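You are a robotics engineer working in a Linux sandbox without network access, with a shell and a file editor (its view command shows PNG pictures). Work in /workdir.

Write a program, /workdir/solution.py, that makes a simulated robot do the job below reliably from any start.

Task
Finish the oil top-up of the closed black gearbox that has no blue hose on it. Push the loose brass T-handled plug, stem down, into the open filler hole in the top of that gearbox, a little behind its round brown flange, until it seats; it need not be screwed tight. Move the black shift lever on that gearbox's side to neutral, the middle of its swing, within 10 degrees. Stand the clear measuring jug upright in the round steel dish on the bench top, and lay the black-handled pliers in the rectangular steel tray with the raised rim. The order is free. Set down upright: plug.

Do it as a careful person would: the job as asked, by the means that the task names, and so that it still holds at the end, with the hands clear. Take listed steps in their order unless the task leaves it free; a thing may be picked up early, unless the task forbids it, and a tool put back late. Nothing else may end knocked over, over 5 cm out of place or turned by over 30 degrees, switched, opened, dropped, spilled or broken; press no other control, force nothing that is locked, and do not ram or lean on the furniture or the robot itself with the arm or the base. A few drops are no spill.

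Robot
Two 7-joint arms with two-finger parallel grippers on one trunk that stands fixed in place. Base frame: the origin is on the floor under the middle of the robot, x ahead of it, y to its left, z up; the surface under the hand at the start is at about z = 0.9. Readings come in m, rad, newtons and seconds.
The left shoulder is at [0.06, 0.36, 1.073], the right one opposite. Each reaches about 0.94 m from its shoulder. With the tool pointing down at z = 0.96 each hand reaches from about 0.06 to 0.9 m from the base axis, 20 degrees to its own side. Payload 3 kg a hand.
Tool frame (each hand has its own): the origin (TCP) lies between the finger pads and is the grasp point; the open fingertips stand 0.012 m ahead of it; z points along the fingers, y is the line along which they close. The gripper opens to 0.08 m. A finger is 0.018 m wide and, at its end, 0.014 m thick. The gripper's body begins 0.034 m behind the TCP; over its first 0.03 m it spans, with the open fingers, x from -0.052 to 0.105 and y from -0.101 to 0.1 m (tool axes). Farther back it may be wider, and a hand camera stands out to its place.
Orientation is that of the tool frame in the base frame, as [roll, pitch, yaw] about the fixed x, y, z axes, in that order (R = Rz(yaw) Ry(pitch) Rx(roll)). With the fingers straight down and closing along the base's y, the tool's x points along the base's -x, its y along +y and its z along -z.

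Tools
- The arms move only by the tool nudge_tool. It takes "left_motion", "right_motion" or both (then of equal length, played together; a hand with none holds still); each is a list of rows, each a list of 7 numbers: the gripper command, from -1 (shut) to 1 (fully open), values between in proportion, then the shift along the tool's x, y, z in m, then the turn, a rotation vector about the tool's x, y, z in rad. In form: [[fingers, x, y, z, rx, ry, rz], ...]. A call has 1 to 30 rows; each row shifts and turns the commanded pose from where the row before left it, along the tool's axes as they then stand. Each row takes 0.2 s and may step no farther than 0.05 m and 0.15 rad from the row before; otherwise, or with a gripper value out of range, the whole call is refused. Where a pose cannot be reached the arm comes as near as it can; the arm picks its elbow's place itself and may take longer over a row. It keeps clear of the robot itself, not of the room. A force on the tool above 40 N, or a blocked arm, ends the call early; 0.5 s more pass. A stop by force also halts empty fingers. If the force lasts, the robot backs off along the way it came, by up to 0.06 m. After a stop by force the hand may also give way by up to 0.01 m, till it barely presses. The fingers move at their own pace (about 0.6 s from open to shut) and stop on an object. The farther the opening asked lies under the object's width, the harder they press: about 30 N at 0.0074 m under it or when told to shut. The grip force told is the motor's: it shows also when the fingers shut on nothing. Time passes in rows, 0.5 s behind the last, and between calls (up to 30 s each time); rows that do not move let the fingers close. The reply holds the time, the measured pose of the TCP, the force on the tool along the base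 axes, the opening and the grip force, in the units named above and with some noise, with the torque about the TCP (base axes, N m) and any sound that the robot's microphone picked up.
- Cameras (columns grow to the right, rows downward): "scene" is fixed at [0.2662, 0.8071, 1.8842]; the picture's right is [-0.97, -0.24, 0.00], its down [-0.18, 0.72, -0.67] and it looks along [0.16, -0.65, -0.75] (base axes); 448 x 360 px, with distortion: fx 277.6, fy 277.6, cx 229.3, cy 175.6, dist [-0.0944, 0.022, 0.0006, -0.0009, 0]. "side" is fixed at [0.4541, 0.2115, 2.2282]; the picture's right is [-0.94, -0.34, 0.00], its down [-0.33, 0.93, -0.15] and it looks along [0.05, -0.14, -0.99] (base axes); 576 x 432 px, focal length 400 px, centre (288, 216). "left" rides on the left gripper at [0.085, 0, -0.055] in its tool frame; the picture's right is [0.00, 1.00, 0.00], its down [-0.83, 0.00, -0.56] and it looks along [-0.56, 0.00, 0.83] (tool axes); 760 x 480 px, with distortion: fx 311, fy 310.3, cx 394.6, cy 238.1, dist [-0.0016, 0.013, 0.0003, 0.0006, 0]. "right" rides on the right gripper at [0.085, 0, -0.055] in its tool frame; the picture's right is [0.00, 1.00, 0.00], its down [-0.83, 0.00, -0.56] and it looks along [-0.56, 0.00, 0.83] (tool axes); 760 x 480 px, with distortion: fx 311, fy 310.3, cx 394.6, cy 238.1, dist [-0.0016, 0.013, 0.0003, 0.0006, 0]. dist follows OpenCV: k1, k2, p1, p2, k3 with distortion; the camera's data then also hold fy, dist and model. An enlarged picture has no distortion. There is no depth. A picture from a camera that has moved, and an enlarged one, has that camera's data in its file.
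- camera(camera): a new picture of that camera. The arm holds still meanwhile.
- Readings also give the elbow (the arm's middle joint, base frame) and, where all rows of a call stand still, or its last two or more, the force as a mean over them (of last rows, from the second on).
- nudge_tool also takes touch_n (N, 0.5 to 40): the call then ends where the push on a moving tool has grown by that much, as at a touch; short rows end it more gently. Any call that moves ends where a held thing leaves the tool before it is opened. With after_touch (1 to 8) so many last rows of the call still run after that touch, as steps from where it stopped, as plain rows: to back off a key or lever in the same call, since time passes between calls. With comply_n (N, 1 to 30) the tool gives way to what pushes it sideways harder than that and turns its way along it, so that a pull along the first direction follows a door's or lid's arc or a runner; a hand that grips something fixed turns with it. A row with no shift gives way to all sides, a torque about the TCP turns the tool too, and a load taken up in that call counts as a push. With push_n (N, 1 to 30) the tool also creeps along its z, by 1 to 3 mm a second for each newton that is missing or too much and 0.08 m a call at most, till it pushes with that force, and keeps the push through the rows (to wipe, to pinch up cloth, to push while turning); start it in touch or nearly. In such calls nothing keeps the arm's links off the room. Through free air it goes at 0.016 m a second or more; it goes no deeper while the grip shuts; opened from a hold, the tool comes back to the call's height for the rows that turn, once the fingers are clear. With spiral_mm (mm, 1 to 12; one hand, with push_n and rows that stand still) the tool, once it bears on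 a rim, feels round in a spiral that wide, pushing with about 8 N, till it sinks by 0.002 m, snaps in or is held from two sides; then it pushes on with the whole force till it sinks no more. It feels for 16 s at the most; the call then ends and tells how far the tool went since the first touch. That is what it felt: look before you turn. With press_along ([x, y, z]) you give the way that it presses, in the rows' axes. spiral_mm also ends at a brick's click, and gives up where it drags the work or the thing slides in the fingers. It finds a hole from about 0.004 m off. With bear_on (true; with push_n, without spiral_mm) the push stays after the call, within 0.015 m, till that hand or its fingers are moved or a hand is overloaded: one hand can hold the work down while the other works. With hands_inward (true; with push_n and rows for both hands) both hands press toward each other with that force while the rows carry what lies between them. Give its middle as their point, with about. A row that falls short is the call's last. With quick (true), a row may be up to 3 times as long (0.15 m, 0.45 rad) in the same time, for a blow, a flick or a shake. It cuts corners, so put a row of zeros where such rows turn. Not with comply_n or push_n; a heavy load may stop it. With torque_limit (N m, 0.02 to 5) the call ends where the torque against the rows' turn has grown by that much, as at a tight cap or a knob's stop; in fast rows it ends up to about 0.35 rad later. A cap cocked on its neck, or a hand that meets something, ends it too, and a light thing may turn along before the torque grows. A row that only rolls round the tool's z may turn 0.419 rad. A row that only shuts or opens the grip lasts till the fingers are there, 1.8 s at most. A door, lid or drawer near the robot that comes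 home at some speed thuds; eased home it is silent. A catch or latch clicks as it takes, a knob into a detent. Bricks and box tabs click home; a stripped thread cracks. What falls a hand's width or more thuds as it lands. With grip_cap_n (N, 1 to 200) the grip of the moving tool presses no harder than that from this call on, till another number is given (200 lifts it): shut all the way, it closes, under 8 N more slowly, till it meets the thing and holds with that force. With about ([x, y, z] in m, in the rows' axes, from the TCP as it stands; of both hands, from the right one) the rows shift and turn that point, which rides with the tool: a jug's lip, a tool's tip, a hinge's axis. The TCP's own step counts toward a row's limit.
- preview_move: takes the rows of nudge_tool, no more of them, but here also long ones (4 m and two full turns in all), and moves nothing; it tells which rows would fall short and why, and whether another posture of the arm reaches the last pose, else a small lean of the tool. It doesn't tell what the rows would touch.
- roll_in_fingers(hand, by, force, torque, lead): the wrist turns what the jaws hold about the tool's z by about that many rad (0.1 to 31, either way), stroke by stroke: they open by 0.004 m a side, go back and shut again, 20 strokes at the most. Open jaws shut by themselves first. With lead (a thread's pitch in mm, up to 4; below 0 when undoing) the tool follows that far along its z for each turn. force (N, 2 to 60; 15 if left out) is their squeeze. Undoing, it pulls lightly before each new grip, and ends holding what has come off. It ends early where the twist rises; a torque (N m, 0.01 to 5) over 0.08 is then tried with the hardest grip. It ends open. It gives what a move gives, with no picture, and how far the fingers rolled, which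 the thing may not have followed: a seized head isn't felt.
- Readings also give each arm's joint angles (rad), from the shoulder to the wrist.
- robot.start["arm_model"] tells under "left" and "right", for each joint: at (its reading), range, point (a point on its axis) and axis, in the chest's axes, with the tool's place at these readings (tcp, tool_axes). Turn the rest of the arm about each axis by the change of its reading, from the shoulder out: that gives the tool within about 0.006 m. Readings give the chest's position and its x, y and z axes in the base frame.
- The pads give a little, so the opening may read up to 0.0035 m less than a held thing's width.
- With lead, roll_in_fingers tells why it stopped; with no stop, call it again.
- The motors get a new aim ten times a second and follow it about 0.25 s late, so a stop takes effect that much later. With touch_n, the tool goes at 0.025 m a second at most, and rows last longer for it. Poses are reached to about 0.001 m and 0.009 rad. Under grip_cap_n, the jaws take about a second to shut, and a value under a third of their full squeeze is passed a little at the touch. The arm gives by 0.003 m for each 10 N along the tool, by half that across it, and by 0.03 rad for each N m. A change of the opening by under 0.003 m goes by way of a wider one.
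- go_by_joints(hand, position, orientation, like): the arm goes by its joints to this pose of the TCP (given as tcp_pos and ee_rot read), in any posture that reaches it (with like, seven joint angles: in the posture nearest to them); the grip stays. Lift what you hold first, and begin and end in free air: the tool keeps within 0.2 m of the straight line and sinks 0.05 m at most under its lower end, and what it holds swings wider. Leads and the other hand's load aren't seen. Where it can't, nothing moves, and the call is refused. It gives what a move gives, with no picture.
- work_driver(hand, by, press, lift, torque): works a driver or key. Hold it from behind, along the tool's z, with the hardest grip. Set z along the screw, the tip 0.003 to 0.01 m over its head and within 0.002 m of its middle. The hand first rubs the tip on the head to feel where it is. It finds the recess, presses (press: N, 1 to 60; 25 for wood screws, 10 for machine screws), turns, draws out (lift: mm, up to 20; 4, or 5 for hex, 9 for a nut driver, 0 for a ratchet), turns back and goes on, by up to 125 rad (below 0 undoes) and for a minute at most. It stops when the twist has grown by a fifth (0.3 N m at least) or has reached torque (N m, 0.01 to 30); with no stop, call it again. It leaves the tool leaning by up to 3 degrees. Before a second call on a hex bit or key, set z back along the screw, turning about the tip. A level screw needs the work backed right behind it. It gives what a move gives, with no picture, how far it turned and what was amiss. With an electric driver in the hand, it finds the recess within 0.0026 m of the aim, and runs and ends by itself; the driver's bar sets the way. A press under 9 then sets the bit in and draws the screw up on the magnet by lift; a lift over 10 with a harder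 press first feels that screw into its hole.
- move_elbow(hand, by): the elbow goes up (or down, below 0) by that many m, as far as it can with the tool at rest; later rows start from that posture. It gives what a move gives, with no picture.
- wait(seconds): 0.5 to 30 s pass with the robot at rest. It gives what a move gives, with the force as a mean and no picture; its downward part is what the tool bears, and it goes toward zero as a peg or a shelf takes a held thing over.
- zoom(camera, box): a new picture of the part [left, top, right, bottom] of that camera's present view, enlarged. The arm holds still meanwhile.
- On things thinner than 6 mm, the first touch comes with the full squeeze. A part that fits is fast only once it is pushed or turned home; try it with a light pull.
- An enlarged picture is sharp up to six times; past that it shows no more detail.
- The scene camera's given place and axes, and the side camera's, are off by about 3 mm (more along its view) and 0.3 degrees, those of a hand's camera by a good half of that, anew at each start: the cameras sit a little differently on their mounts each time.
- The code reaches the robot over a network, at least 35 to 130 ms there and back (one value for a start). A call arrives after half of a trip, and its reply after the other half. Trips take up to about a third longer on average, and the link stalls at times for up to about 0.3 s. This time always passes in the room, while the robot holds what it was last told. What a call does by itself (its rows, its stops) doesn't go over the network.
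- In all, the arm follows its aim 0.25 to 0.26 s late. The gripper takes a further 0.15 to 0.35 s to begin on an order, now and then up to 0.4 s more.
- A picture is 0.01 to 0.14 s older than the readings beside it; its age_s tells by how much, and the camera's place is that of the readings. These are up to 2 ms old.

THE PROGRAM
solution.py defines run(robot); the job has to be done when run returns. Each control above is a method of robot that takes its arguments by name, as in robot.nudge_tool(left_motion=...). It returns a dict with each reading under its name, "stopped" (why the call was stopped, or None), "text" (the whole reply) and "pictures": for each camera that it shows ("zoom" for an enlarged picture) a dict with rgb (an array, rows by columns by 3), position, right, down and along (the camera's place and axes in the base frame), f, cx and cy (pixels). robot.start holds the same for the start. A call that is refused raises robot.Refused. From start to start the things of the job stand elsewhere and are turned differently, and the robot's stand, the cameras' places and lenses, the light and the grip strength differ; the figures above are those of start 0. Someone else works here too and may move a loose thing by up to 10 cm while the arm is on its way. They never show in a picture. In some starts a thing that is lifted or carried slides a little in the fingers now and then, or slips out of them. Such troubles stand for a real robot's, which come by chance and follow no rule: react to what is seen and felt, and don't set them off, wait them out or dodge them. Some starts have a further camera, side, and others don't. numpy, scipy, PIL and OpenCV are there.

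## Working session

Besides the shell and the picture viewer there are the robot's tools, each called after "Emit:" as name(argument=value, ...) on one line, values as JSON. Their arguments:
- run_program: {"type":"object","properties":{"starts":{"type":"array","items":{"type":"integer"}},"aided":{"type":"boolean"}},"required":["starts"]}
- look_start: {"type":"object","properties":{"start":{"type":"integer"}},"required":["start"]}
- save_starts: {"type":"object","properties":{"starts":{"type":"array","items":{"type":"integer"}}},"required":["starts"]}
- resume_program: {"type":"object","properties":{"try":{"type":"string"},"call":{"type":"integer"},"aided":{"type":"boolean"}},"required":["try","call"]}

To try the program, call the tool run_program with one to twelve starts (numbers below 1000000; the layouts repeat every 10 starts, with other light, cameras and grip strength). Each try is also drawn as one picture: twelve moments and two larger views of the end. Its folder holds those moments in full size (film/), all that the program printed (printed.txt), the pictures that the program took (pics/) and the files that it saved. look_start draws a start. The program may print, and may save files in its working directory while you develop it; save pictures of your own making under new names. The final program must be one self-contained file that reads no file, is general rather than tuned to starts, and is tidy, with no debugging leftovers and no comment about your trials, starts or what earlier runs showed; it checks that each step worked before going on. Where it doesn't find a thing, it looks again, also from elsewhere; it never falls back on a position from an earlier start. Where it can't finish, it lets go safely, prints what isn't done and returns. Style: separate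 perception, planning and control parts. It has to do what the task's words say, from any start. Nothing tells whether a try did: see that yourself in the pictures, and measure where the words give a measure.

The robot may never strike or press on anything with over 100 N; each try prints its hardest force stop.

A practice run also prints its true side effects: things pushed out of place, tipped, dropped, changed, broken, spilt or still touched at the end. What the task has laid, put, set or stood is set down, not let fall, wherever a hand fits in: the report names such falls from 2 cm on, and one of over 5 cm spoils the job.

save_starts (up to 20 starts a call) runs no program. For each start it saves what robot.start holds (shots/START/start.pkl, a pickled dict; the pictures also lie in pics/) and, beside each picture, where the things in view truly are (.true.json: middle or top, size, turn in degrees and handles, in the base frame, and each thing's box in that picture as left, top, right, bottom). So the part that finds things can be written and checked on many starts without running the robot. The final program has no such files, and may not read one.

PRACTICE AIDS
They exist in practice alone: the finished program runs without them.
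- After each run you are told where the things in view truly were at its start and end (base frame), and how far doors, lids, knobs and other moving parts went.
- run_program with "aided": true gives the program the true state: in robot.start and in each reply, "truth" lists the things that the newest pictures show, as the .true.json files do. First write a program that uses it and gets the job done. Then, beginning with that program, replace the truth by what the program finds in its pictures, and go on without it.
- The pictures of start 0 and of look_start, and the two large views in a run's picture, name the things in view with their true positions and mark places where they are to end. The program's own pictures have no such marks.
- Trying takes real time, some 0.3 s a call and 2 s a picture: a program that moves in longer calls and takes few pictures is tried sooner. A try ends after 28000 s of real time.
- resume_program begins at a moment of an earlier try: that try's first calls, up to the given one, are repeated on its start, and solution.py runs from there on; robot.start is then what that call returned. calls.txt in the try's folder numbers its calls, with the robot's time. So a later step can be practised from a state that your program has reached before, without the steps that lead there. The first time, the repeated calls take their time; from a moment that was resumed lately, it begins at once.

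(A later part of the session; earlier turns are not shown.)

```bash
cd /workdir && ls && ls src dev runs | head -150 && cat build.sh && wc -l src/*.py
```

```text
__pycache__
build.sh
dev
pics
runs
shots
solution.py
src
src_015
src_022
src_024
src_030
src_038
start0
t1.py
t2.py
v
dev:
at.pkl
at1.py
base.py
cal.py
ch1.py
ch2.py
ch3.py
ch4.py
dbg.py
drop.py
drop2.py
e1.py
e2.py
e3.py
e4.py
e40.py
e41.py
e42.py
e43.py
e5.py
e6.py
e7.py
e8.py
ed.py
final_024.py
final_030.py
final_038.py
lv1.py
lv2.py
lv_collect.py
m1.py
m2.py
m3.py
mont.py
mv1.py
mv2.py
mv3.py
mv4.py
mv5.py
mv6.py
mv7.py
o1.txt
o2.txt
off.py
only_jug.py
only_pliers.py
pl2.py
pl3.py
pl_collect.py
pts.pkl
rep.sh
rim.py
rim2.py
seen111.py
short.py
side_look.py
spot.py
sstat.py
t1.py
t2.py
t20.py
t21.py
t22.py
t23.pkl
t23.py
t24.py
t24_0.pkl
t24_1.pkl
t24r.py
t25.py
t26.py
t27.py
t28.py
t29.py
t3.py
t30.py
t4.py
t5.py
t6.py
t7.py
t8.py
t8b.py
u1.py
u10.py
u11.py
u12.py
u13.py
u14.py
u2.py
u3.py
u4.py
u5.py
u6.py
u7.py
u8.py
u9.py
under.py
w1.py
w10.py
w11.py
w12.py
w2.py
w3.py
w4.py
w5.py
w6.py
w7.py
w8.py
w9.py
x1.py

runs:
002_start0
003_start0
004_start0
005_start0
006_start0
008_start1
009_start1
009_start2
009_start3
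009_start4
009_start5
009_start6
010_start1
011_start1
012_start13
013_start13
014_start14
014_start15
014_start23
015_start20
015_start21
015_start22
015_start25
015_start26
015_start27
015_start28
015_start29
016_start21
017_start30
017_start32
017_start34
017_start38
018_start20
018_start21
018_start28
018_start30
018_start34
#!/bin/bash
cd /workdir; cat src/p0.py src/p1.py src/p2.py src/p3.py src/p4.py > solution.py
if [ "$1" != final ]; then cat dev/dbg.py "$@" >> solution.py; fi
python -c "import solution" && (python -m pyflakes solution.py 2>/dev/null; true)
   87 src/p0.py
  126 src/p1.py
  389 src/p2.py
  363 src/p3.py
  558 src/p4.py
 1523 total
```

```bash
cd /workdir && grep -v "  fit\|sight" runs/045_start18/log.txt | grep -B24 -A22 "fell short" | cut -c1-260
```

```text
[184 259.6]    mv r 9 {'touch_n': 3} [ 0.6026 -0.2816  1.048 ] w 0.0037 j7 0.417  
[185 261.9]    mv r 13 {'touch_n': 3} [ 0.603  -0.2805  1.0367] w 0.0037 j7 0.41 STOP touch 
[186 263.3]    mv r 1 {'grip_cap_n': 200} [ 0.6024 -0.2809  1.0365] w 0.0504 j7 0.412  
[187 264.8]    mv r 4  [ 0.6011 -0.2841  1.0812] w 0.0504 j7 0.435  
[188 265.9]    mv r 2  [ 0.5992 -0.2886  1.1459] w 0.0504 j7 0.454  
[189 265.9] PRINT round 1 handle [-0.156 -0.063] 171 True
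[191 268.4]    mv r 1  [ 0.5996 -0.2906  1.1446] w 0.0504 j7 0.435  
[193 270.6]    mv r 4  [ 0.6    -0.285   1.0811] w 0.0504 j7 0.417  
[194 270.6] is_at True 194 jug (0.6215,-0.2270,0.9140) y165 t0 err[1.4 0.3 0. ] -2
[195 271.8]    mv r 1  [ 0.6026 -0.2859  1.0804] w 0.0504 j7 0.414  
[196 275.6]    mv r 16 {'touch_n': 3} [ 0.6035 -0.2817  1.0358] w 0.0504 j7 0.393  
[197 275.6] is_at True 197 jug (0.6215,-0.2270,0.9140) y165 t0 err[1.4 0.3 0. ] -2
[198 277.3]    mv r 1 {'grip_cap_n': 200} [ 0.6036 -0.282   1.036 ] w 0.0044 j7 0.394  
[199 278.8]    mv r 5  [ 0.6019 -0.2866  1.0907] w 0.0044 j7 0.421  
[200 280.6]    mv r 5  [ 0.5017 -0.2861  1.1094] w 0.0044 j7 0.564  
[201 287.2]    mv r 30  [0.2404 0.1075 1.0962] w 0.0044 j7 -1.417  
[202 288.2]    mv r 2  [0.2239 0.1343 1.0952] w 0.0044 j7 -1.566  
[203 289.8]    mv r 5  [0.324  0.133  1.0762] w 0.0044 j7 -1.742  
[204 292.1]    mv r 9 {'touch_n': 3} [0.324  0.1337 1.0317] w 0.0044 j7 -1.744  
[205 294.3]    mv r 13 {'touch_n': 3} [0.324  0.1337 1.0219] w 0.0044 j7 -1.745 STOP touch 
[206 295.8]    mv r 1 {'grip_cap_n': 200} [0.3239 0.1336 1.0218] w 0.0496 j7 -1.742  
[207 297.2]    mv r 4  [0.3244 0.1369 1.0666] w 0.0496 j7 -1.737  
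[208 298.1]    mv r 2  [0.3258 0.1405 1.1186] w 0.0496 j7 -1.735  ['right hand out of reach, approached as far as the arm can: row 2 (row 2: the arm would meet the other arm; short by 0.014 m and 0.0 rad)']
[210 299.6]    mv r 7  [0.3258 0.1405 1.1183] w 0.0496 j7 -1.735  ['right hand out of reach, approached as far as the arm can: row 1 (row 1: the arm would meet the other arm; short by 0.036 m and 0.0 rad)']
[210 299.6] PRINT setup the right arm fell short
[211 300.7]    mv r 1 {'grip_cap_n': 200} [0.3258 0.1405 1.1183] w 0.0647 j7 -1.735  
[212 301.5]    mv r 10 {'touch_n': 8} [0.3258 0.1405 1.1183] w 0.0647 j7 -1.735  ['right hand out of reach, approached as far as the arm can: row 1 (row 1: the arm would meet the other arm; short by 0.005 m and 0.0 rad)']
[213 302.2]    mv r 7  [0.3258 0.1405 1.1183] w 0.0647 j7 -1.735  ['right hand out of reach, approached as far as the arm can: row 1 (row 1: the arm would meet the other arm; short by 0.036 m and 0.0 rad)']
[213 302.2] Traceback (most recent call last):
  File "solution.py", line 1635, in run
    job.world.pop('jug', None); job.failed_grips.clear(); job.misses['jug'].clear(); job.look_out(0)
                                                                                     ~~~~~~~~~~~~^^^
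  File "solution.py", line 1143, in look_out
    self.go_to_lookout(arm, number)
    ~~~~~~~~~~~~~~~~~~^^^^^^^^^^^^^
  File "solution.py", line 1129, in go_to_lookout
    self.travel(arm, goal)
    ~~~~~~~~~~~^^^^^^^^^^^
  File "solution.py", line 1123, in travel
    arm.move(pose, 0.04, 0.13)
    ~~~~~~~~^^^^^^^^^^^^^^^^^^
  File "solution.py", line 1029, in move
    raise Setback(f"the {self.hand} arm fell short")
<run_path>.Setback: the right arm fell short
```

```bash
cd /workdir && cat src/p0.py src/p1.py
```

```text
"""Finish a gearbox oil top-up: seat the filler plug, shift the lever to neutral,
stand the measuring jug in the dish and lay the pliers in the tray.

The file has four parts: shapes of the things, perception, planning and control.
Lengths are in metres and angles in radians. A pose is a 4 x 4 matrix in the base frame.
"""
import math
from collections import namedtuple
from contextlib import suppress
from functools import cached_property, partial
from itertools import product

import cv2
import numpy as np
from scipy import fft
from scipy.optimize import linprog
from scipy.spatial.transform import Rotation

UP = np.array([0.0, 0.0, 1.0])
BENCH = 0.9
BENCH_MIDDLE, BENCH_REACH = np.array([0.47, 0.0]), (0.36, 0.7)
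THINGS = ["gearbox", "dish", "tray", "jug", "pliers", "plug"]
DESTINATIONS = {"plug": "gearbox", "jug": "dish", "pliers": "tray"}


# ---------------------------------------------------------------- poses

def make_pose(place, axes=None):
    pose = np.eye(4)
    pose[:3, 3] = place
    if axes is not None:
        pose[:3, :3] = axes
    return pose


def turn(vector):
    return Rotation.from_rotvec(vector).as_matrix()


def standing(x, y, yaw, z=BENCH):
    return make_pose([x, y, z], turn(UP * yaw))


def shifted(pose, shift):
    return make_pose(pose[:3, 3] + shift, pose[:3, :3])


def raised(pose, height):
    return shifted(pose, UP * height)


def backed(tool, distance):
    """The tool drawn back along its fingers."""
    return shifted(tool, -distance * tool[:3, 2])


def carry(pose, points):
    """Points given in a pose's own frame, in the frame that the pose is given in."""
    return np.asarray(points, float) @ pose[:3, :3].T + pose[:3, 3]


def inverse(pose):
    return make_pose(-pose[:3, :3].T @ pose[:3, 3], pose[:3, :3].T)


def yaw_of(pose):
    return math.atan2(pose[1, 0], pose[0, 0])


def tilt_of(pose):
    return math.acos(np.clip(pose[2, 2], -1, 1))


def wrap(angle, period=2 * math.pi):
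    return (angle + period / 2) % period - period / 2


def gap(a, b):
    """Distance and angle between two poses."""
    angle = Rotation.from_matrix(a[:3, :3].T @ b[:3, :3]).magnitude()
    return float(np.linalg.norm(a[:3, 3] - b[:3, 3])), float(angle)


def tool_down(place, yaw=0.0, lean=0.0):
    """Fingers down. At yaw 0 the camera is on the robot's side; a lean makes it look more steeply."""
    return make_pose(place, turn(UP * yaw) @ np.diag([-1.0, 1.0, -1.0]) @ turn([0, lean, 0]))


# ---------------------------------------------------------------- shapes of the things
# Each shape has its origin on the bench under the thing, with z up.

def path(corners, z=None, spacing=0.003):
    """An edge as rows of point and direction, along a line of corners."""
    corners = np.asarray(corners, float)
    if z is not None:
        corners = np.column_stack([corners, np.full(len(corners), z)])
    run = np.append(0, np.cumsum(np.linalg.norm(np.diff(corners, axis=0), axis=1)))
    count = max(2, round(run[-1] / spacing))
    marks = (np.arange(count) + 0.5) * run[-1] / count
    before, points, after = (np.column_stack([np.interp(marks + side, run, c) for c in corners.T])
                             for side in (-spacing / 4, 0, spacing / 4))
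    return np.hstack([points, (after - before) / np.linalg.norm(after - before, axis=1)[:, None]])


def arc(radius, start=0.0, end=2 * math.pi, middle=(0, 0)):
    angles = np.linspace(start, end, 73)
    return np.column_stack([np.cos(angles), np.sin(angles)]) * radius + middle


def rounded_box(length, width, radius):
    signs = [(1, 1), (-1, 1), (-1, -1), (1, -1)]
    corners = [arc(radius, k * math.pi / 2, (k + 1) * math.pi / 2,
                   (sx * (length / 2 - radius), sy * (width / 2 - radius))) for k, (sx, sy) in enumerate(signs)]
    return np.vstack(corners + [corners[0][:1]])


def prism(corners, bottom, top):
    return np.vstack([np.insert(corners, 2, z, axis=1) for z in (bottom, top)])


def beside(line, offset):
    along = np.gradient(line, axis=0)
    return line + offset * along[:, ::-1] * [-1, 1] / np.linalg.norm(along, axis=1)[:, None]


# The gearbox: origin under the filler hole, x away from the flange.
RING_TOP, HOLE_FLOOR = 0.294, 0.289
FLANGE_MIDDLE, FLANGE_RADIUS = np.array([-0.1, -0.0365, 0.212]), 0.058
FILLER_EDGES = np.vstack([path(arc(radius), RING_TOP, 0.0015) for radius in (0.0167, 0.0092)])
NAME_PLATE = [(-0.013, -0.095), (-0.013, -0.041), (-0.004, -0.041), (0.002, -0.046), (0.011, -0.05),
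              (0.011, -0.095), (-0.013, -0.095)]
FLANGE_EDGE = path(np.insert(arc(FLANGE_RADIUS), 0, 0, axis=1) + FLANGE_MIDDLE, spacing=0.005)
GEARBOX_EDGES = np.vstack([path(NAME_PLATE, 0.287), FILLER_EDGES[::3], FLANGE_EDGE])

# The lever: origin on its shaft at the plate's outer face, z along the lever, turning about y.
LEVER_SHAFT = np.array([-0.006, -0.1205, 0.266])
LEVER_EDGES = np.vstack([
    path([(-0.0082, 0, -0.002), (-0.0082, 0, 0.0335), (0.0082, 0, 0.0335), (0.0082, 0, -0.002)], spacing=0.002),
    path(np.insert(arc(0.0041, middle=(0, 0.028)), 1, -0.0123, axis=1), spacing=0.001),
    path(np.insert(arc(0.0066)[::12, ::-1], 1, -0.007, axis=1), spacing=0.001),
    *(path([(side, 0, 0.028), (side, -0.0123, 0.028)], spacing=0.001) for side in (-0.0041, 0.0041))])

# The plug: origin under the stem, x along the T-bar. Its parts are convex.
BAR_HEIGHT, BAR_END, BAR_RADIUS = 0.0333, 0.0218, 0.0037
PLUG_MIDDLE = np.array([0, 0, 0.017])
PLUG_PARTS = [
    prism(arc(0.0078)[:-1:3], 0.0004, 0.0075),
    prism(arc(0.0132)[:-1:12], 0.0075, 0.0155),
    prism(arc(0.0038)[:-1:6], 0.0155, BAR_HEIGHT),
    np.vstack([np.roll(prism(arc(BAR_RADIUS * math.cos(a))[:-1:6], -end, end), 1, axis=1)
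               for a in (0, 0.5, 1.0, 1.5) for end in [BAR_END - BAR_RADIUS * (1 - math.sin(a))]]) + UP * BAR_HEIGHT]
# It rests on its stem, on its side with the bar level, or on its side and one end of the bar.
PLUG_RESTS = [shifted(rest, -UP * carry(rest, np.vstack(PLUG_PARTS))[:, 2].min())
              for tilt, roll in ((0, 0), (113, 0), (73, 60), (73, -60))
              for rest in [make_pose(0, turn([math.radians(tilt), 0, 0]) @ turn(UP * math.radians(roll)))]]

# The jug: x towards the handle.
JUG_HEIGHT, JUG_RIM, JUG_BEND = 0.145, 0.0598, (0.092, 0, 0.124)
JUG_SPOUT = np.array([(-0.07, 0.007), (-0.072, 0), (-0.07, -0.007)])
JUG_EDGES = np.vstack([
    path(np.vstack([JUG_SPOUT[1:], arc(JUG_RIM, -2.4, 2.4), JUG_SPOUT[:2]]), JUG_HEIGHT),
    path(arc(0.0495), 0.002, 0.005), path(arc(0.0405), 0.001, 0.015),
    *(path([(0.06, side), (0.092, side)], 0.13, 0.002) for side in (-0.0107, 0.0107))])

DISH_RIM, DISH_FLOOR = 0.041, 0.014
DISH_EDGES = np.vstack([path(arc(0.074), DISH_RIM), path(arc(0.0625), DISH_FLOOR, 0.008)])

# The tray: x along its length.
TRAY_RIM, TRAY_OUTSIDE, TRAY_FLOOR = 0.018, (0.24, 0.18), (0.22, 0.16)
TRAY_EDGES = np.vstack([path(rounded_box(*TRAY_OUTSIDE, 0.012), TRAY_RIM, 0.004),
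                        path(rounded_box(*TRAY_FLOOR, 0.008), 0.002, 0.012)])

# The pliers: x from the jaws to the handles' ends. The crosswise strokes beyond the ends count
# against things whose arms run on.
PLIERS_HANDLES = np.array([
    [(-0.027, 0.0101), (0.0, 0.02), (0.02, 0.0251), (0.04, 0.0278), (0.06, 0.0278), (0.078, 0.0258)],
    [(-0.025, -0.0072), (0.0, -0.0161), (0.02, -0.0225), (0.04, -0.0265), (0.06, -0.027), (0.079, -0.0246)]])
PLIERS_HEAD = [[(-0.0625, 0.0064), (-0.091, -0.001)], [(-0.0617, -0.012), (-0.092, -0.0115)],
               [(-0.043, 0.0057), (-0.028, 0.013)], [(-0.043, -0.0058), (-0.026, -0.0094)]]
PLIERS_OUTLINE = np.vstack([
    *(path(beside(handle, side), 0.006) for handle in PLIERS_HANDLES for side in (-0.0046, 0.0046)),
    *(path(line, 0.003, 0.002) for line in PLIERS_HEAD), path(arc(0.009, middle=(-0.05, -0.0007)), 0.007, 0.0015)])
PLIERS_EDGES = np.vstack([PLIERS_OUTLINE, *(path(handle[-1] + [(x, -0.008), (x, 0.008)], 0.006, 0.004)
                                            for handle in PLIERS_HANDLES for x in np.arange(0.008, 0.025, 0.004))])

# Edges; the point to look at and the radius round it; how far either way its yaw is searched (the
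# gearbox has its filler behind its flange); the least score at which it counts as seen.
Shape = namedtuple("Shape", "edges middle radius yaw_range least_score")
SHAPES = {
    "gearbox": Shape(GEARBOX_EDGES, (-0.04, -0.04, 0.26), 0.1, math.pi / 2, 0.45),
    "filler": Shape(FILLER_EDGES, (0, 0, RING_TOP), 0.02, 0, 0.4),
    "lever": Shape(LEVER_EDGES, (0, 0, 0.015), 0.035, 0, 0.5),
    "plug": Shape(None, PLUG_MIDDLE, 0.03, math.pi, 0.68),
    "jug": Shape(JUG_EDGES, (0, 0, 0.1), 0.11, math.pi, 0.55),
    "dish": Shape(DISH_EDGES, (0, 0, 0.03), 0.08, 0, 0.65),
    "tray": Shape(TRAY_EDGES, (0, 0, 0.01), 0.15, math.pi / 2, 0.65),
    "pliers": Shape(PLIERS_EDGES, (-0.01, 0, 0.007), 0.1, math.pi, 0.52),
}

# Boxes (lowest and highest corner) that hold each thing, to keep clear of.
BOXES = {
    "gearbox": [((-0.112, -0.095, 0.154), (-0.08, 0.022, 0.27)), ((-0.08, -0.1, 0.148), (-0.06, 0.03, 0.28)),
                ((-0.06, -0.11, 0.1), (0.22, 0.05, 0.29)), ((0.025, -0.135, 0.1), (0.22, 0.075, 0.33)),
                ((-0.055, -0.115, 0), (0.14, 0.04, 0.1)), ((-0.02, -0.175, 0), (0.04, -0.11, 0.09)),
                ((0.07, -0.215, 0.236), (0.096, 0.195, 0.26))],
    "jug": [((-0.065, -0.055, 0), (0.055, 0.055, JUG_HEIGHT)), ((0.055, -0.01, 0.025), (0.103, 0.01, 0.138))],
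    "dish": [((-0.07, -0.07, 0), (0.07, 0.07, DISH_RIM))],
    "tray": [((-0.12, -0.09, 0), (0.12, -0.082, TRAY_RIM)), ((-0.12, 0.082, 0), (0.12, 0.09, TRAY_RIM)),
             ((-0.12, -0.09, 0), (-0.112, 0.09, TRAY_RIM)), ((0.112, -0.09, 0), (0.12, 0.09, TRAY_RIM))],
    "plug": [((-BAR_END, -0.012, 0), (BAR_END, 0.012, 0.037))],
    "pliers": [((-0.1, -0.032, 0), (0.08, 0.032, 0.012))],
}
```

```bash
cd /workdir && cat src/p2.py
```

```text
# ---------------------------------------------------------------- perception

Fit = namedtuple("Fit", "pose score")
# How far off a hand camera's given place may be.
CAMERA_ERROR = 0.002


class View:
    """A hand camera's picture without distortion, and the part of it that the fingers leave free."""

    def __init__(self, picture, tool, opening):
        self.f, self.middle = float(picture["f"]), np.array([picture["cx"], picture["cy"]], float)
        self.eye = np.asarray(picture["position"], float)
        self.axes = np.array([picture["right"], picture["down"], picture["along"]], float)
        self.rgb = np.ascontiguousarray(picture["rgb"])
        self.free = np.ones(self.rgb.shape[:2], np.float32)
        if picture.get("dist") is not None:
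            given, square = (np.array([[self.f, 0, self.middle[0]], [0, fy, self.middle[1]], [0, 0, 1]])
                             for fy in (picture.get("fy", self.f), self.f))
            table = cv2.initUndistortRectifyMap(given, np.asarray(picture["dist"], float), None, square,
                                                self.rgb.shape[1::-1], cv2.CV_32FC1)
            self.rgb = cv2.remap(self.rgb, *table, cv2.INTER_LINEAR, borderMode=cv2.BORDER_REPLICATE)
            self.free = cv2.remap(self.free, *table, cv2.INTER_NEAREST)
        self.free = cv2.erode(self.free, np.ones((9, 9)), borderValue=0)
        for side in (-1, 1):
            finger = [(x, side * (opening / 2 + y), z) for x in (-0.009, 0.009)
                      for y, z in ((0, 0.01), (0.015, 0.01), (0.03, -0.035), (0, -0.035))]
            paint_hull(self.free, self.project(carry(tool, finger)), 0)
        self.fields = {}

    def depth(self, points):
        return (points - self.eye) @ self.axes[2]

    def project(self, points):
        local = (points - self.eye) @ self.axes.T
        return self.middle + self.f * local[..., :2] / np.maximum(local[..., 2:], 1e-3)

    def on_level(self, pixel, height):
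        """Where a pixel's ray meets a level plane, or None."""
        ray = np.append((pixel - self.middle) / self.f, 1) @ self.axes
        if ray[2] < -0.1 and height < self.eye[2]:
            return self.eye + ray * (height - self.eye[2]) / ray[2]
        return None

    def edge_field(self, blur):
        level = int(np.clip(round(2 * math.log2(blur)), 0, 8))
        if level not in self.fields:
            self.fields[level] = edge_directions(self.rgb, 2 ** (level / 2), self.free)
        return self.fields[level]

    def from_above(self, grid, height):
        """The edge field of a level plane as if seen from straight above, and its free part."""
        pixels = self.project(np.dstack([grid, np.full(grid.shape[:2], height)]))
        free = sample(self.free, pixels)
        field = edge_directions(sample(self.rgb, pixels, cv2.BORDER_REPLICATE), 1.2, free)
        return field[..., 0] + 1j * field[..., 1], free

    @cached_property
    def brass(self):
        """Per pixel, from 0 to 1, how much its colour is that of brass."""
        red, green, blue = np.moveaxis(cv2.GaussianBlur(self.rgb.astype(np.float32), (0, 0), 0.7), 2, 0)
        yellow = (green - blue) / (green + blue + 20)
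        reddish = (red - green) / (red + green + 20)
        return np.clip((yellow - 0.35 * np.maximum(reddish, 0.05) - 0.075) / 0.09, 0, 1)


def sample(image, pixels, border=cv2.BORDER_CONSTANT):
    return cv2.remap(image, np.ascontiguousarray(pixels, np.float32), None, cv2.INTER_LINEAR, borderMode=border)


def paint_hull(image, pixels, value):
    cv2.fillConvexPoly(image, cv2.convexHull(np.clip(pixels * 16, -1e6, 1e6).astype(np.int32)), value, shift=4)


def edge_directions(rgb, blur, free):
    """Per pixel, the doubled direction across the edge there; its length says how clear the edge is."""
    smooth = cv2.GaussianBlur(np.log(rgb.astype(np.float32) + 10), (0, 0), blur)
    gx, gy = (cv2.Sobel(smooth, cv2.CV_32F, *order) * (blur / 8) for order in ((1, 0), (0, 1)))
    field = np.dstack([(gx * gx - gy * gy).mean(axis=2), (2 * gx * gy).mean(axis=2)])
    strength = np.hypot(field[..., 0], field[..., 1])
    around = cv2.GaussianBlur(strength, (0, 0), 2 * blur) + 0.012 ** 2
    return field * (free / (around + strength / 3))[..., None]


def carry_all(poses, points):
    return points @ poses[:, :3, :3].transpose(0, 2, 1) + poses[:, None, :3, 3]


def edge_score(views, edges, poses, grain):
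    """How well the edges lie on those in the views, for each of many poses."""
    points = carry_all(poses, edges[:, :3])
    onward = carry_all(poses, edges[:, :3] + 1e-4 * edges[:, 3:])
    total, seen = np.zeros(len(poses)), np.zeros(len(poses))
    for view in views:
        pixels = view.project(points)
        dx, dy = np.moveaxis(view.project(onward) - pixels, -1, 0)
        field = sample(view.edge_field(grain * view.f / max(view.depth(points[0]).mean(), 0.05)), pixels)
        match = field[..., 0] * (dy * dy - dx * dx) - field[..., 1] * 2 * dx * dy
        total += (match / (dx * dx + dy * dy + 1e-12)).mean(axis=1)
        seen += sample(view.free, pixels).mean(axis=1)
    return total / np.maximum(seen, 0.35 + 0.25 * len(views))


class BrassPatch:
    """The brass patches of a view that come near one place, to compare with the plug's silhouette."""

    def __init__(self, view, place, radius=0.042, side=160):
        self.view = view
        self.scale = side * max(view.depth(place), 0.05) / (2 * radius * view.f)
        self.corner = view.project(place) - side / 2 / self.scale
        pixels = np.dstack(np.meshgrid(np.arange(side), np.arange(side))) / self.scale + self.corner
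        brass = cv2.morphologyEx(sample(view.brass, pixels), cv2.MORPH_CLOSE, np.ones((3, 3)))
        _, labels = cv2.connectedComponents((brass > 0.1).astype(np.uint8))
        central = slice(side * 3 // 10, side * 7 // 10)
        self.brass = brass * np.isin(labels, labels[central, central])
        self.free = np.maximum(sample(view.free, pixels), self.brass)
        self.amount = float(self.brass.sum())

    def overlap(self, poses):
        """Shared area over joint area, for each of many poses of the plug."""
        scores = []
        for parts in zip(*((self.view.project(carry_all(poses, part)) - self.corner) * self.scale
                           for part in PLUG_PARTS)):
            drawn = np.zeros(self.brass.shape, np.uint8)
            for part in parts:
                paint_hull(drawn, part, 1)
            inside = drawn.view(bool)
            shared = self.brass[inside].sum()
            scores.append(shared / (self.free[inside].sum() + self.amount - shared + 1))
        return np.array(scores)


def middle_of(name, pose):
    return carry(pose, SHAPES[name].middle)


def matcher(name, views, near):
    """A function that scores many poses of a thing near the given one, at a coarser or finer grain."""
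    if name != "plug":
        return lambda poses, grain=0.001: edge_score(views, SHAPES[name].edges, poses, grain)
    patches = [BrassPatch(view, middle_of(name, near)) for view in views]
    return lambda poses, grain=None: sum(patch.overlap(poses) for patch in patches) / len(patches)


def varied(pose, frame, steps):
    """The pose after each of the steps: three shifts and three turns, in the given frame."""
    steps = np.asarray(steps, float)
    moves = np.tile(np.eye(4), (len(steps), 1, 1))
    moves[:, :3, 3], moves[:, :3, :3] = steps[:, :3], turn(steps[:, 3:])
    return frame @ moves @ inverse(frame) @ pose


def fit(name, views, pose, spread, frame=None, grains=(0.002, 0.001)):
    """The best pose near the given one, by sampling ever more narrowly round the best samples."""
    score = matcher(name, views, pose)
    frame = make_pose(middle_of(name, pose)) if frame is None else frame
    chance = np.random.default_rng(0)
    for stage, grain in enumerate(grains):
        mean, cover = np.zeros(6), np.diag(np.square(np.multiply(spread, 0.4 ** stage)))
        for _ in range(5):
            steps = chance.multivariate_normal(mean, cover, 80, method="eigh")
            steps[0] = mean
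            best = steps[np.argsort(-score(varied(pose, frame, steps), grain))[:10]]
            cover = 0.25 * cover + 0.75 * (best - mean).T @ (best - mean) / len(best)
            mean = best.mean(axis=0)
        pose = varied(pose, frame, [mean])[0]
    return Fit(pose, float(score(pose[None], grains[-1])[0]))


def best_of(fits):
    return max(fits, key=lambda found: found.score)


def along_sight(name, view, pose, height):
    """The pose moved along the view's line of sight, so far that it is higher by that much."""
    sight = view.eye - middle_of(name, pose)
    return shifted(pose, sight * height / sight[2])


def fit_level(name, views, pose, known_height=True):
    """Fit a thing that keeps its tilt. By the camera's error it may look a little nearer or farther than it is."""
    swing = 0.06 if SHAPES[name].yaw_range else 0
    fits = [fit(name, views, pose, [0.002, 0.002, rise, 0, 0, swing]) for rise in (0, CAMERA_ERROR)]
    if not known_height:
        return fits[1]
    found = best_of(found for found in fits if abs(found.pose[2, 3] - pose[2, 3]) < 3 * CAMERA_ERROR)
    return Fit(along_sight(name, views[-1], found.pose, pose[2, 3] - found.pose[2, 3]), found.score)


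def fit_resting(name, views, pose, known_height=True):
    """Fit a thing that rests as the pose has it, unless it clearly lies or leans on something else."""
    fits = [fit_level(name, views, pose, known_height)]
    level = fits[0].pose
    for height in (0, 0.01, 0.02) if name in DESTINATIONS else ():
        free = fit(name, views, along_sight(name, views[-1], level, height), [0.004] * 3 + [0.1] * 3,
                   grains=(0.004, 0.002, 0.001))
        distance, angle = gap(free.pose, level)
        sunk = middle_of(name, level)[2] - middle_of(name, free.pose)[2] > 2 * CAMERA_ERROR
        too_steep = name != "plug" and tilt_of(free.pose) > 0.45
        if (distance > 0.008 or angle > 0.06) and not sunk and not too_steep:
            fits.append(Fit(free.pose, free.score - 0.1))
    return best_of(fits)


def pliers_rest(pose, tray, balance):
    """How the pliers come to rest at this place, in the tray, on its rim or beside it, with their weight at balance."""
    level = standing(*pose[:2, 3], yaw_of(pose))
    points = carry(inverse(tray) @ level, PLIERS_OUTLINE[:, :3])[:, :2]
    inward = (np.divide(TRAY_OUTSIDE, 2) - np.abs(points)).min(axis=1)
    ground = np.interp(inward, (0, 0.001, 0.005, 0.01), (0, TRAY_RIM, TRAY_RIM, 0.003))
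    plane = np.insert(PLIERS_OUTLINE[:, :2], 2, 1, axis=1)
    along, across, height = linprog([balance, 0, 1], -plane, -ground, bounds=[(-0.3, 0.3), (-0.5, 0.5), (0, 1)]).x
    return level @ make_pose(UP * height, turn([across, -along, 0]))


def fit_by_tray(views, pose, tray, balance):
    """Fit the pliers, giving them the height and tilt that the tray gives them where they are."""
    for _ in range(2):
        rest = pliers_rest(pose, tray, balance)
        place = along_sight("pliers", views[-1], pose, rest[2, 3] - pose[2, 3])[:3, 3]
        pose, score = fit_level("pliers", views, make_pose(place, rest[:3, :3]))
    return Fit(pose, score)


def edge_places(name, views, middle, reach, floor, count=5, cell=0.002):
    """Likely standing poses of a thing within an area, by correlation of its level edges."""
    shape = SHAPES[name]
    level = shape.edges[np.abs(shape.edges[:, 5]) < 1e-6]
    radius = np.linalg.norm(level[:, :2], axis=1).max()
    sizes = [fft.next_fast_len(int(2 * (r + radius) / cell) + 8) for r in reach]
    grid = np.dstack(np.meshgrid(*(m + (np.arange(n) - n // 2) * cell for m, n in zip(middle, sizes))))
    layers = []
    for z in np.unique(level[:, 2].round(4)):
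        fields, free = zip(*(view.from_above(grid, floor + z) for view in views))
        spectrum = fft.fft2((sum(fields) / np.maximum(sum(free), 1)).astype(np.complex64))
        layers.append((level[np.abs(level[:, 2] - z) < 1e-4], spectrum))
    best, best_yaw = np.full(grid.shape[:2], -np.inf), np.zeros(grid.shape[:2])
    for yaw in np.arange(-shape.yaw_range, shape.yaw_range + 1e-6, 2.5 * cell / radius):
        total = 0
        for edges, spectrum in layers:
            points, along = ((edges[:, k] + 1j * edges[:, k + 1]) * np.exp(1j * yaw) for k in (0, 3))
            stencil = np.zeros(spectrum.shape, np.complex64)
            np.add.at(stencil, tuple(np.rint(part / cell).astype(int) for part in (points.imag, points.real)),
                      -along ** 2)
            total = total + spectrum * fft.fft2(stencil).conj()
        scores = fft.ifft2(total).real
        best_yaw[scores > best] = yaw
        best = np.maximum(best, scores)
    best[(np.abs(grid - middle) > reach).any(axis=2)] = -np.inf
    places = []
    for _ in range(count):
        index = np.unravel_index(np.argmax(best), best.shape)
        places.append(standing(*grid[index], best_yaw[index], floor))
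        best[np.linalg.norm(grid - grid[index], axis=2) < radius / 4] = -np.inf
    return places


def brass_places(views, middle, reach, floor):
    """Likely resting poses of the plug within an area, at brass patches of its size."""
    places, spots = [], []
    for view in views:
        _, _, stats, centres = cv2.connectedComponentsWithStats((view.brass > 0.6).astype(np.uint8))
        for area, centre in zip(stats[1:, cv2.CC_STAT_AREA], centres[1:]):
            spot = view.on_level(centre, floor + 0.014)
            if spot is None or (np.abs(spot[:2] - middle) > reach).any():
                continue
            if not 2.5e-4 < area * (view.depth(spot) / view.f) ** 2 < 1.8e-3:
                continue
            if any(np.linalg.norm(spot - other) < 0.02 for other in spots):
                continue
            spots.append(spot)
            for rest in PLUG_RESTS:
                poses = np.array([standing(0, 0, yaw, floor) @ rest for yaw in np.arange(24) * math.pi / 12])
                for pose in poses:
                    height = middle_of("plug", pose)[2]
                    pose[:3, 3] += view.on_level(centre, height) - middle_of("plug", pose)
                places.append(poses[np.argmax(matcher("plug", [view], poses[0])(poses))])
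    return places


def floor_under(world, place):
    """The height of the surface on which a thing at this place would rest."""
    if "gearbox" in world:
        x, y, _ = carry(inverse(world["gearbox"]), place)
        if -0.05 < x < 0.22 and -0.11 < y < 0.05:
            return BENCH + HOLE_FLOOR
    if "dish" in world and np.linalg.norm(place[:2] - world["dish"][:2, 3]) < 0.045:
        return BENCH + DISH_FLOOR
    return BENCH


def resting_fits(name, views, world, pose, floor):
    """The fits near a pose that was found on the level of this floor, as far as the thing can rest there."""
    if name == "pliers" and "tray" in world and way_gone(name, pose, world["tray"]) < 0.25:
        return [best_of(fit_by_tray(views, pose, world["tray"], balance) for balance in (-0.04, 0.0))]
    below = floor_under(world, middle_of(name, pose)) if name in ("plug", "jug") else BENCH
    return [fit_level(name, views, pose)] if abs(below - floor) < 1e-6 else []


def is_like(pose, other):
    distance, angle = gap(pose, other)
    return distance < 0.005 and angle < 0.1


def sightings(name, views, world, middle, reach):
    """Different fits of a thing within an area, on each surface that it may rest on, the best first."""
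    floors = {"plug": (0, DISH_FLOOR, HOLE_FLOOR), "jug": (0, DISH_FLOOR), "pliers": (0, TRAY_RIM)}.get(name, (0,))
    fits = []
    for floor in np.add(BENCH, floors):
        places = (brass_places(views, middle, reach, floor) if name == "plug"
                  else edge_places(name, views, middle, reach, floor))
        fits += [found for pose in places for found in resting_fits(name, views, world, pose, floor)]
    fits.sort(key=lambda found: -found.score)
    return [found for rank, found in enumerate(fits) if not any(is_like(found.pose, best.pose) for best in fits[:rank])]


def likely_places(name, views, world, last_seen):
    """The poses worth a closer look: the best on the whole bench, and the best near the last known place."""
    fits = sightings(name, views, world, BENCH_MIDDLE, BENCH_REACH)[:4]
    fits = [found for found in fits if found.score > max(0.5 * SHAPES[name].least_score, 0.7 * fits[0].score)]
    if last_seen is not None:
        fits += sightings(name, views, world, last_seen[:2, 3], (0.12, 0.12))[:2]
    return [found.pose for found in fits]


def find_near(name, view, world, guess, reach, trust=1.0):
    """The best fit of a thing within reach of the guess. The score of a fit at the guess is multiplied by trust."""
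    def weighed(found):
        return Fit(found.pose, found.score * (trust if way_gone(name, guess, found.pose) < 0.012 else 1))

    fits = sightings(name, [view], world, guess[:2, 3], (reach + 0.02 * (name == "plug"),) * 2)
    pose = best_of(map(weighed, fits + [fit_level(name, [view], guess)])).pose
    if name in ("plug", "tray"):
        pose = min(pose, pose @ standing(0, 0, math.pi, 0), key=lambda twin: gap(twin, guess)[1])
    return weighed(fit_resting(name, [view], pose))


def plug_in_hand(view, tool, held):
    """The held plug's pose in the tool's frame. It may have slid down; a swing must fit clearly better than none."""
    slid = fit("plug", [view], tool @ held, [0, 0.0015, 0.003, 0, 0, 0], tool)
    poses = varied(slid.pose, tool, [(x, 0, z, 0, swing, 0) for x in np.arange(-0.008, 0.009, 0.002)
                                     for z in np.arange(-0.008, 0.009, 0.002) for swing in np.arange(-0.7, 0.71, 0.1)])
    guess = poses[np.argmax(matcher("plug", [view], slid.pose)(poses))]
    swung = fit("plug", [view], guess, [0.002, 0.0003, 0.002, 0, 0.04, 0], tool)
    best = swung if swung.score > slid.score + 0.07 else slid
    return inverse(tool) @ best.pose if best.score >= SHAPES["plug"].least_score else held


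def lever_pose(view, gearbox):
    """The fit of the shift lever, and its angle from neutral."""
    shaft = gearbox @ make_pose(LEVER_SHAFT)
    shifts = np.arange(-0.015, 0.0151, 0.0015)
    poses = varied(shaft, shaft, [(x, y, 0, 0, angle, 0) for x in shifts for y in shifts
                                  for angle in np.arange(-0.65, 0.66, 0.05)])
    guesses = poses[np.argsort(-matcher("lever", [view], shaft)(poses, 0.001))[:4]]
    found = best_of(fit("lever", [view], guess, [0.001, 0.001, 0, 0, 0.04, 0], shaft, (0.001, 0.0005))
                    for guess in guesses)
    along = gearbox[:3, :3].T @ found.pose[:3, 2]
    return found, math.atan2(along[0], along[2])


def hanging_pose(view, lying):
    """The pose of the plug once it has swung down about its bar."""
    bar = lying @ make_pose([0, 0, BAR_HEIGHT])
    poses = varied(lying, bar, [(0, 0, 0, angle, 0, 0) for angle in np.arange(-2.6, 2.6, 0.05)])
    return poses[np.argmax(matcher("plug", [view], bar @ make_pose(-PLUG_MIDDLE))(poses))]


def filler_pose(views, gearbox):
    """The gearbox's pose as set by its filler ring."""
    shifts = np.arange(-0.012, 0.0121, 0.001)
    poses = varied(gearbox, np.eye(4), [(x, y, 0, 0, 0, 0) for x in shifts for y in shifts])
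    guess = poses[np.argmax(matcher("filler", views, gearbox)(poses, 0.0007))]
    return fit("filler", views, guess, [0.001, 0.001, 0, 0, 0, 0], grains=(0.0008, 0.0005, 0.0004))


def is_at(name, view, pose):
    """Whether a view shows the thing at this pose."""
    shape, found = SHAPES[name], fit_level(name, [view], pose)
    return found.score > 0.75 * shape.least_score and way_gone(name, pose, found.pose) < 0.005 + shape.radius / 10


def is_sure(name, found):
    return found.score > SHAPES[name].least_score + 0.1


def way_gone(name, before, after):
    return np.linalg.norm(middle_of(name, after) - middle_of(name, before))
```

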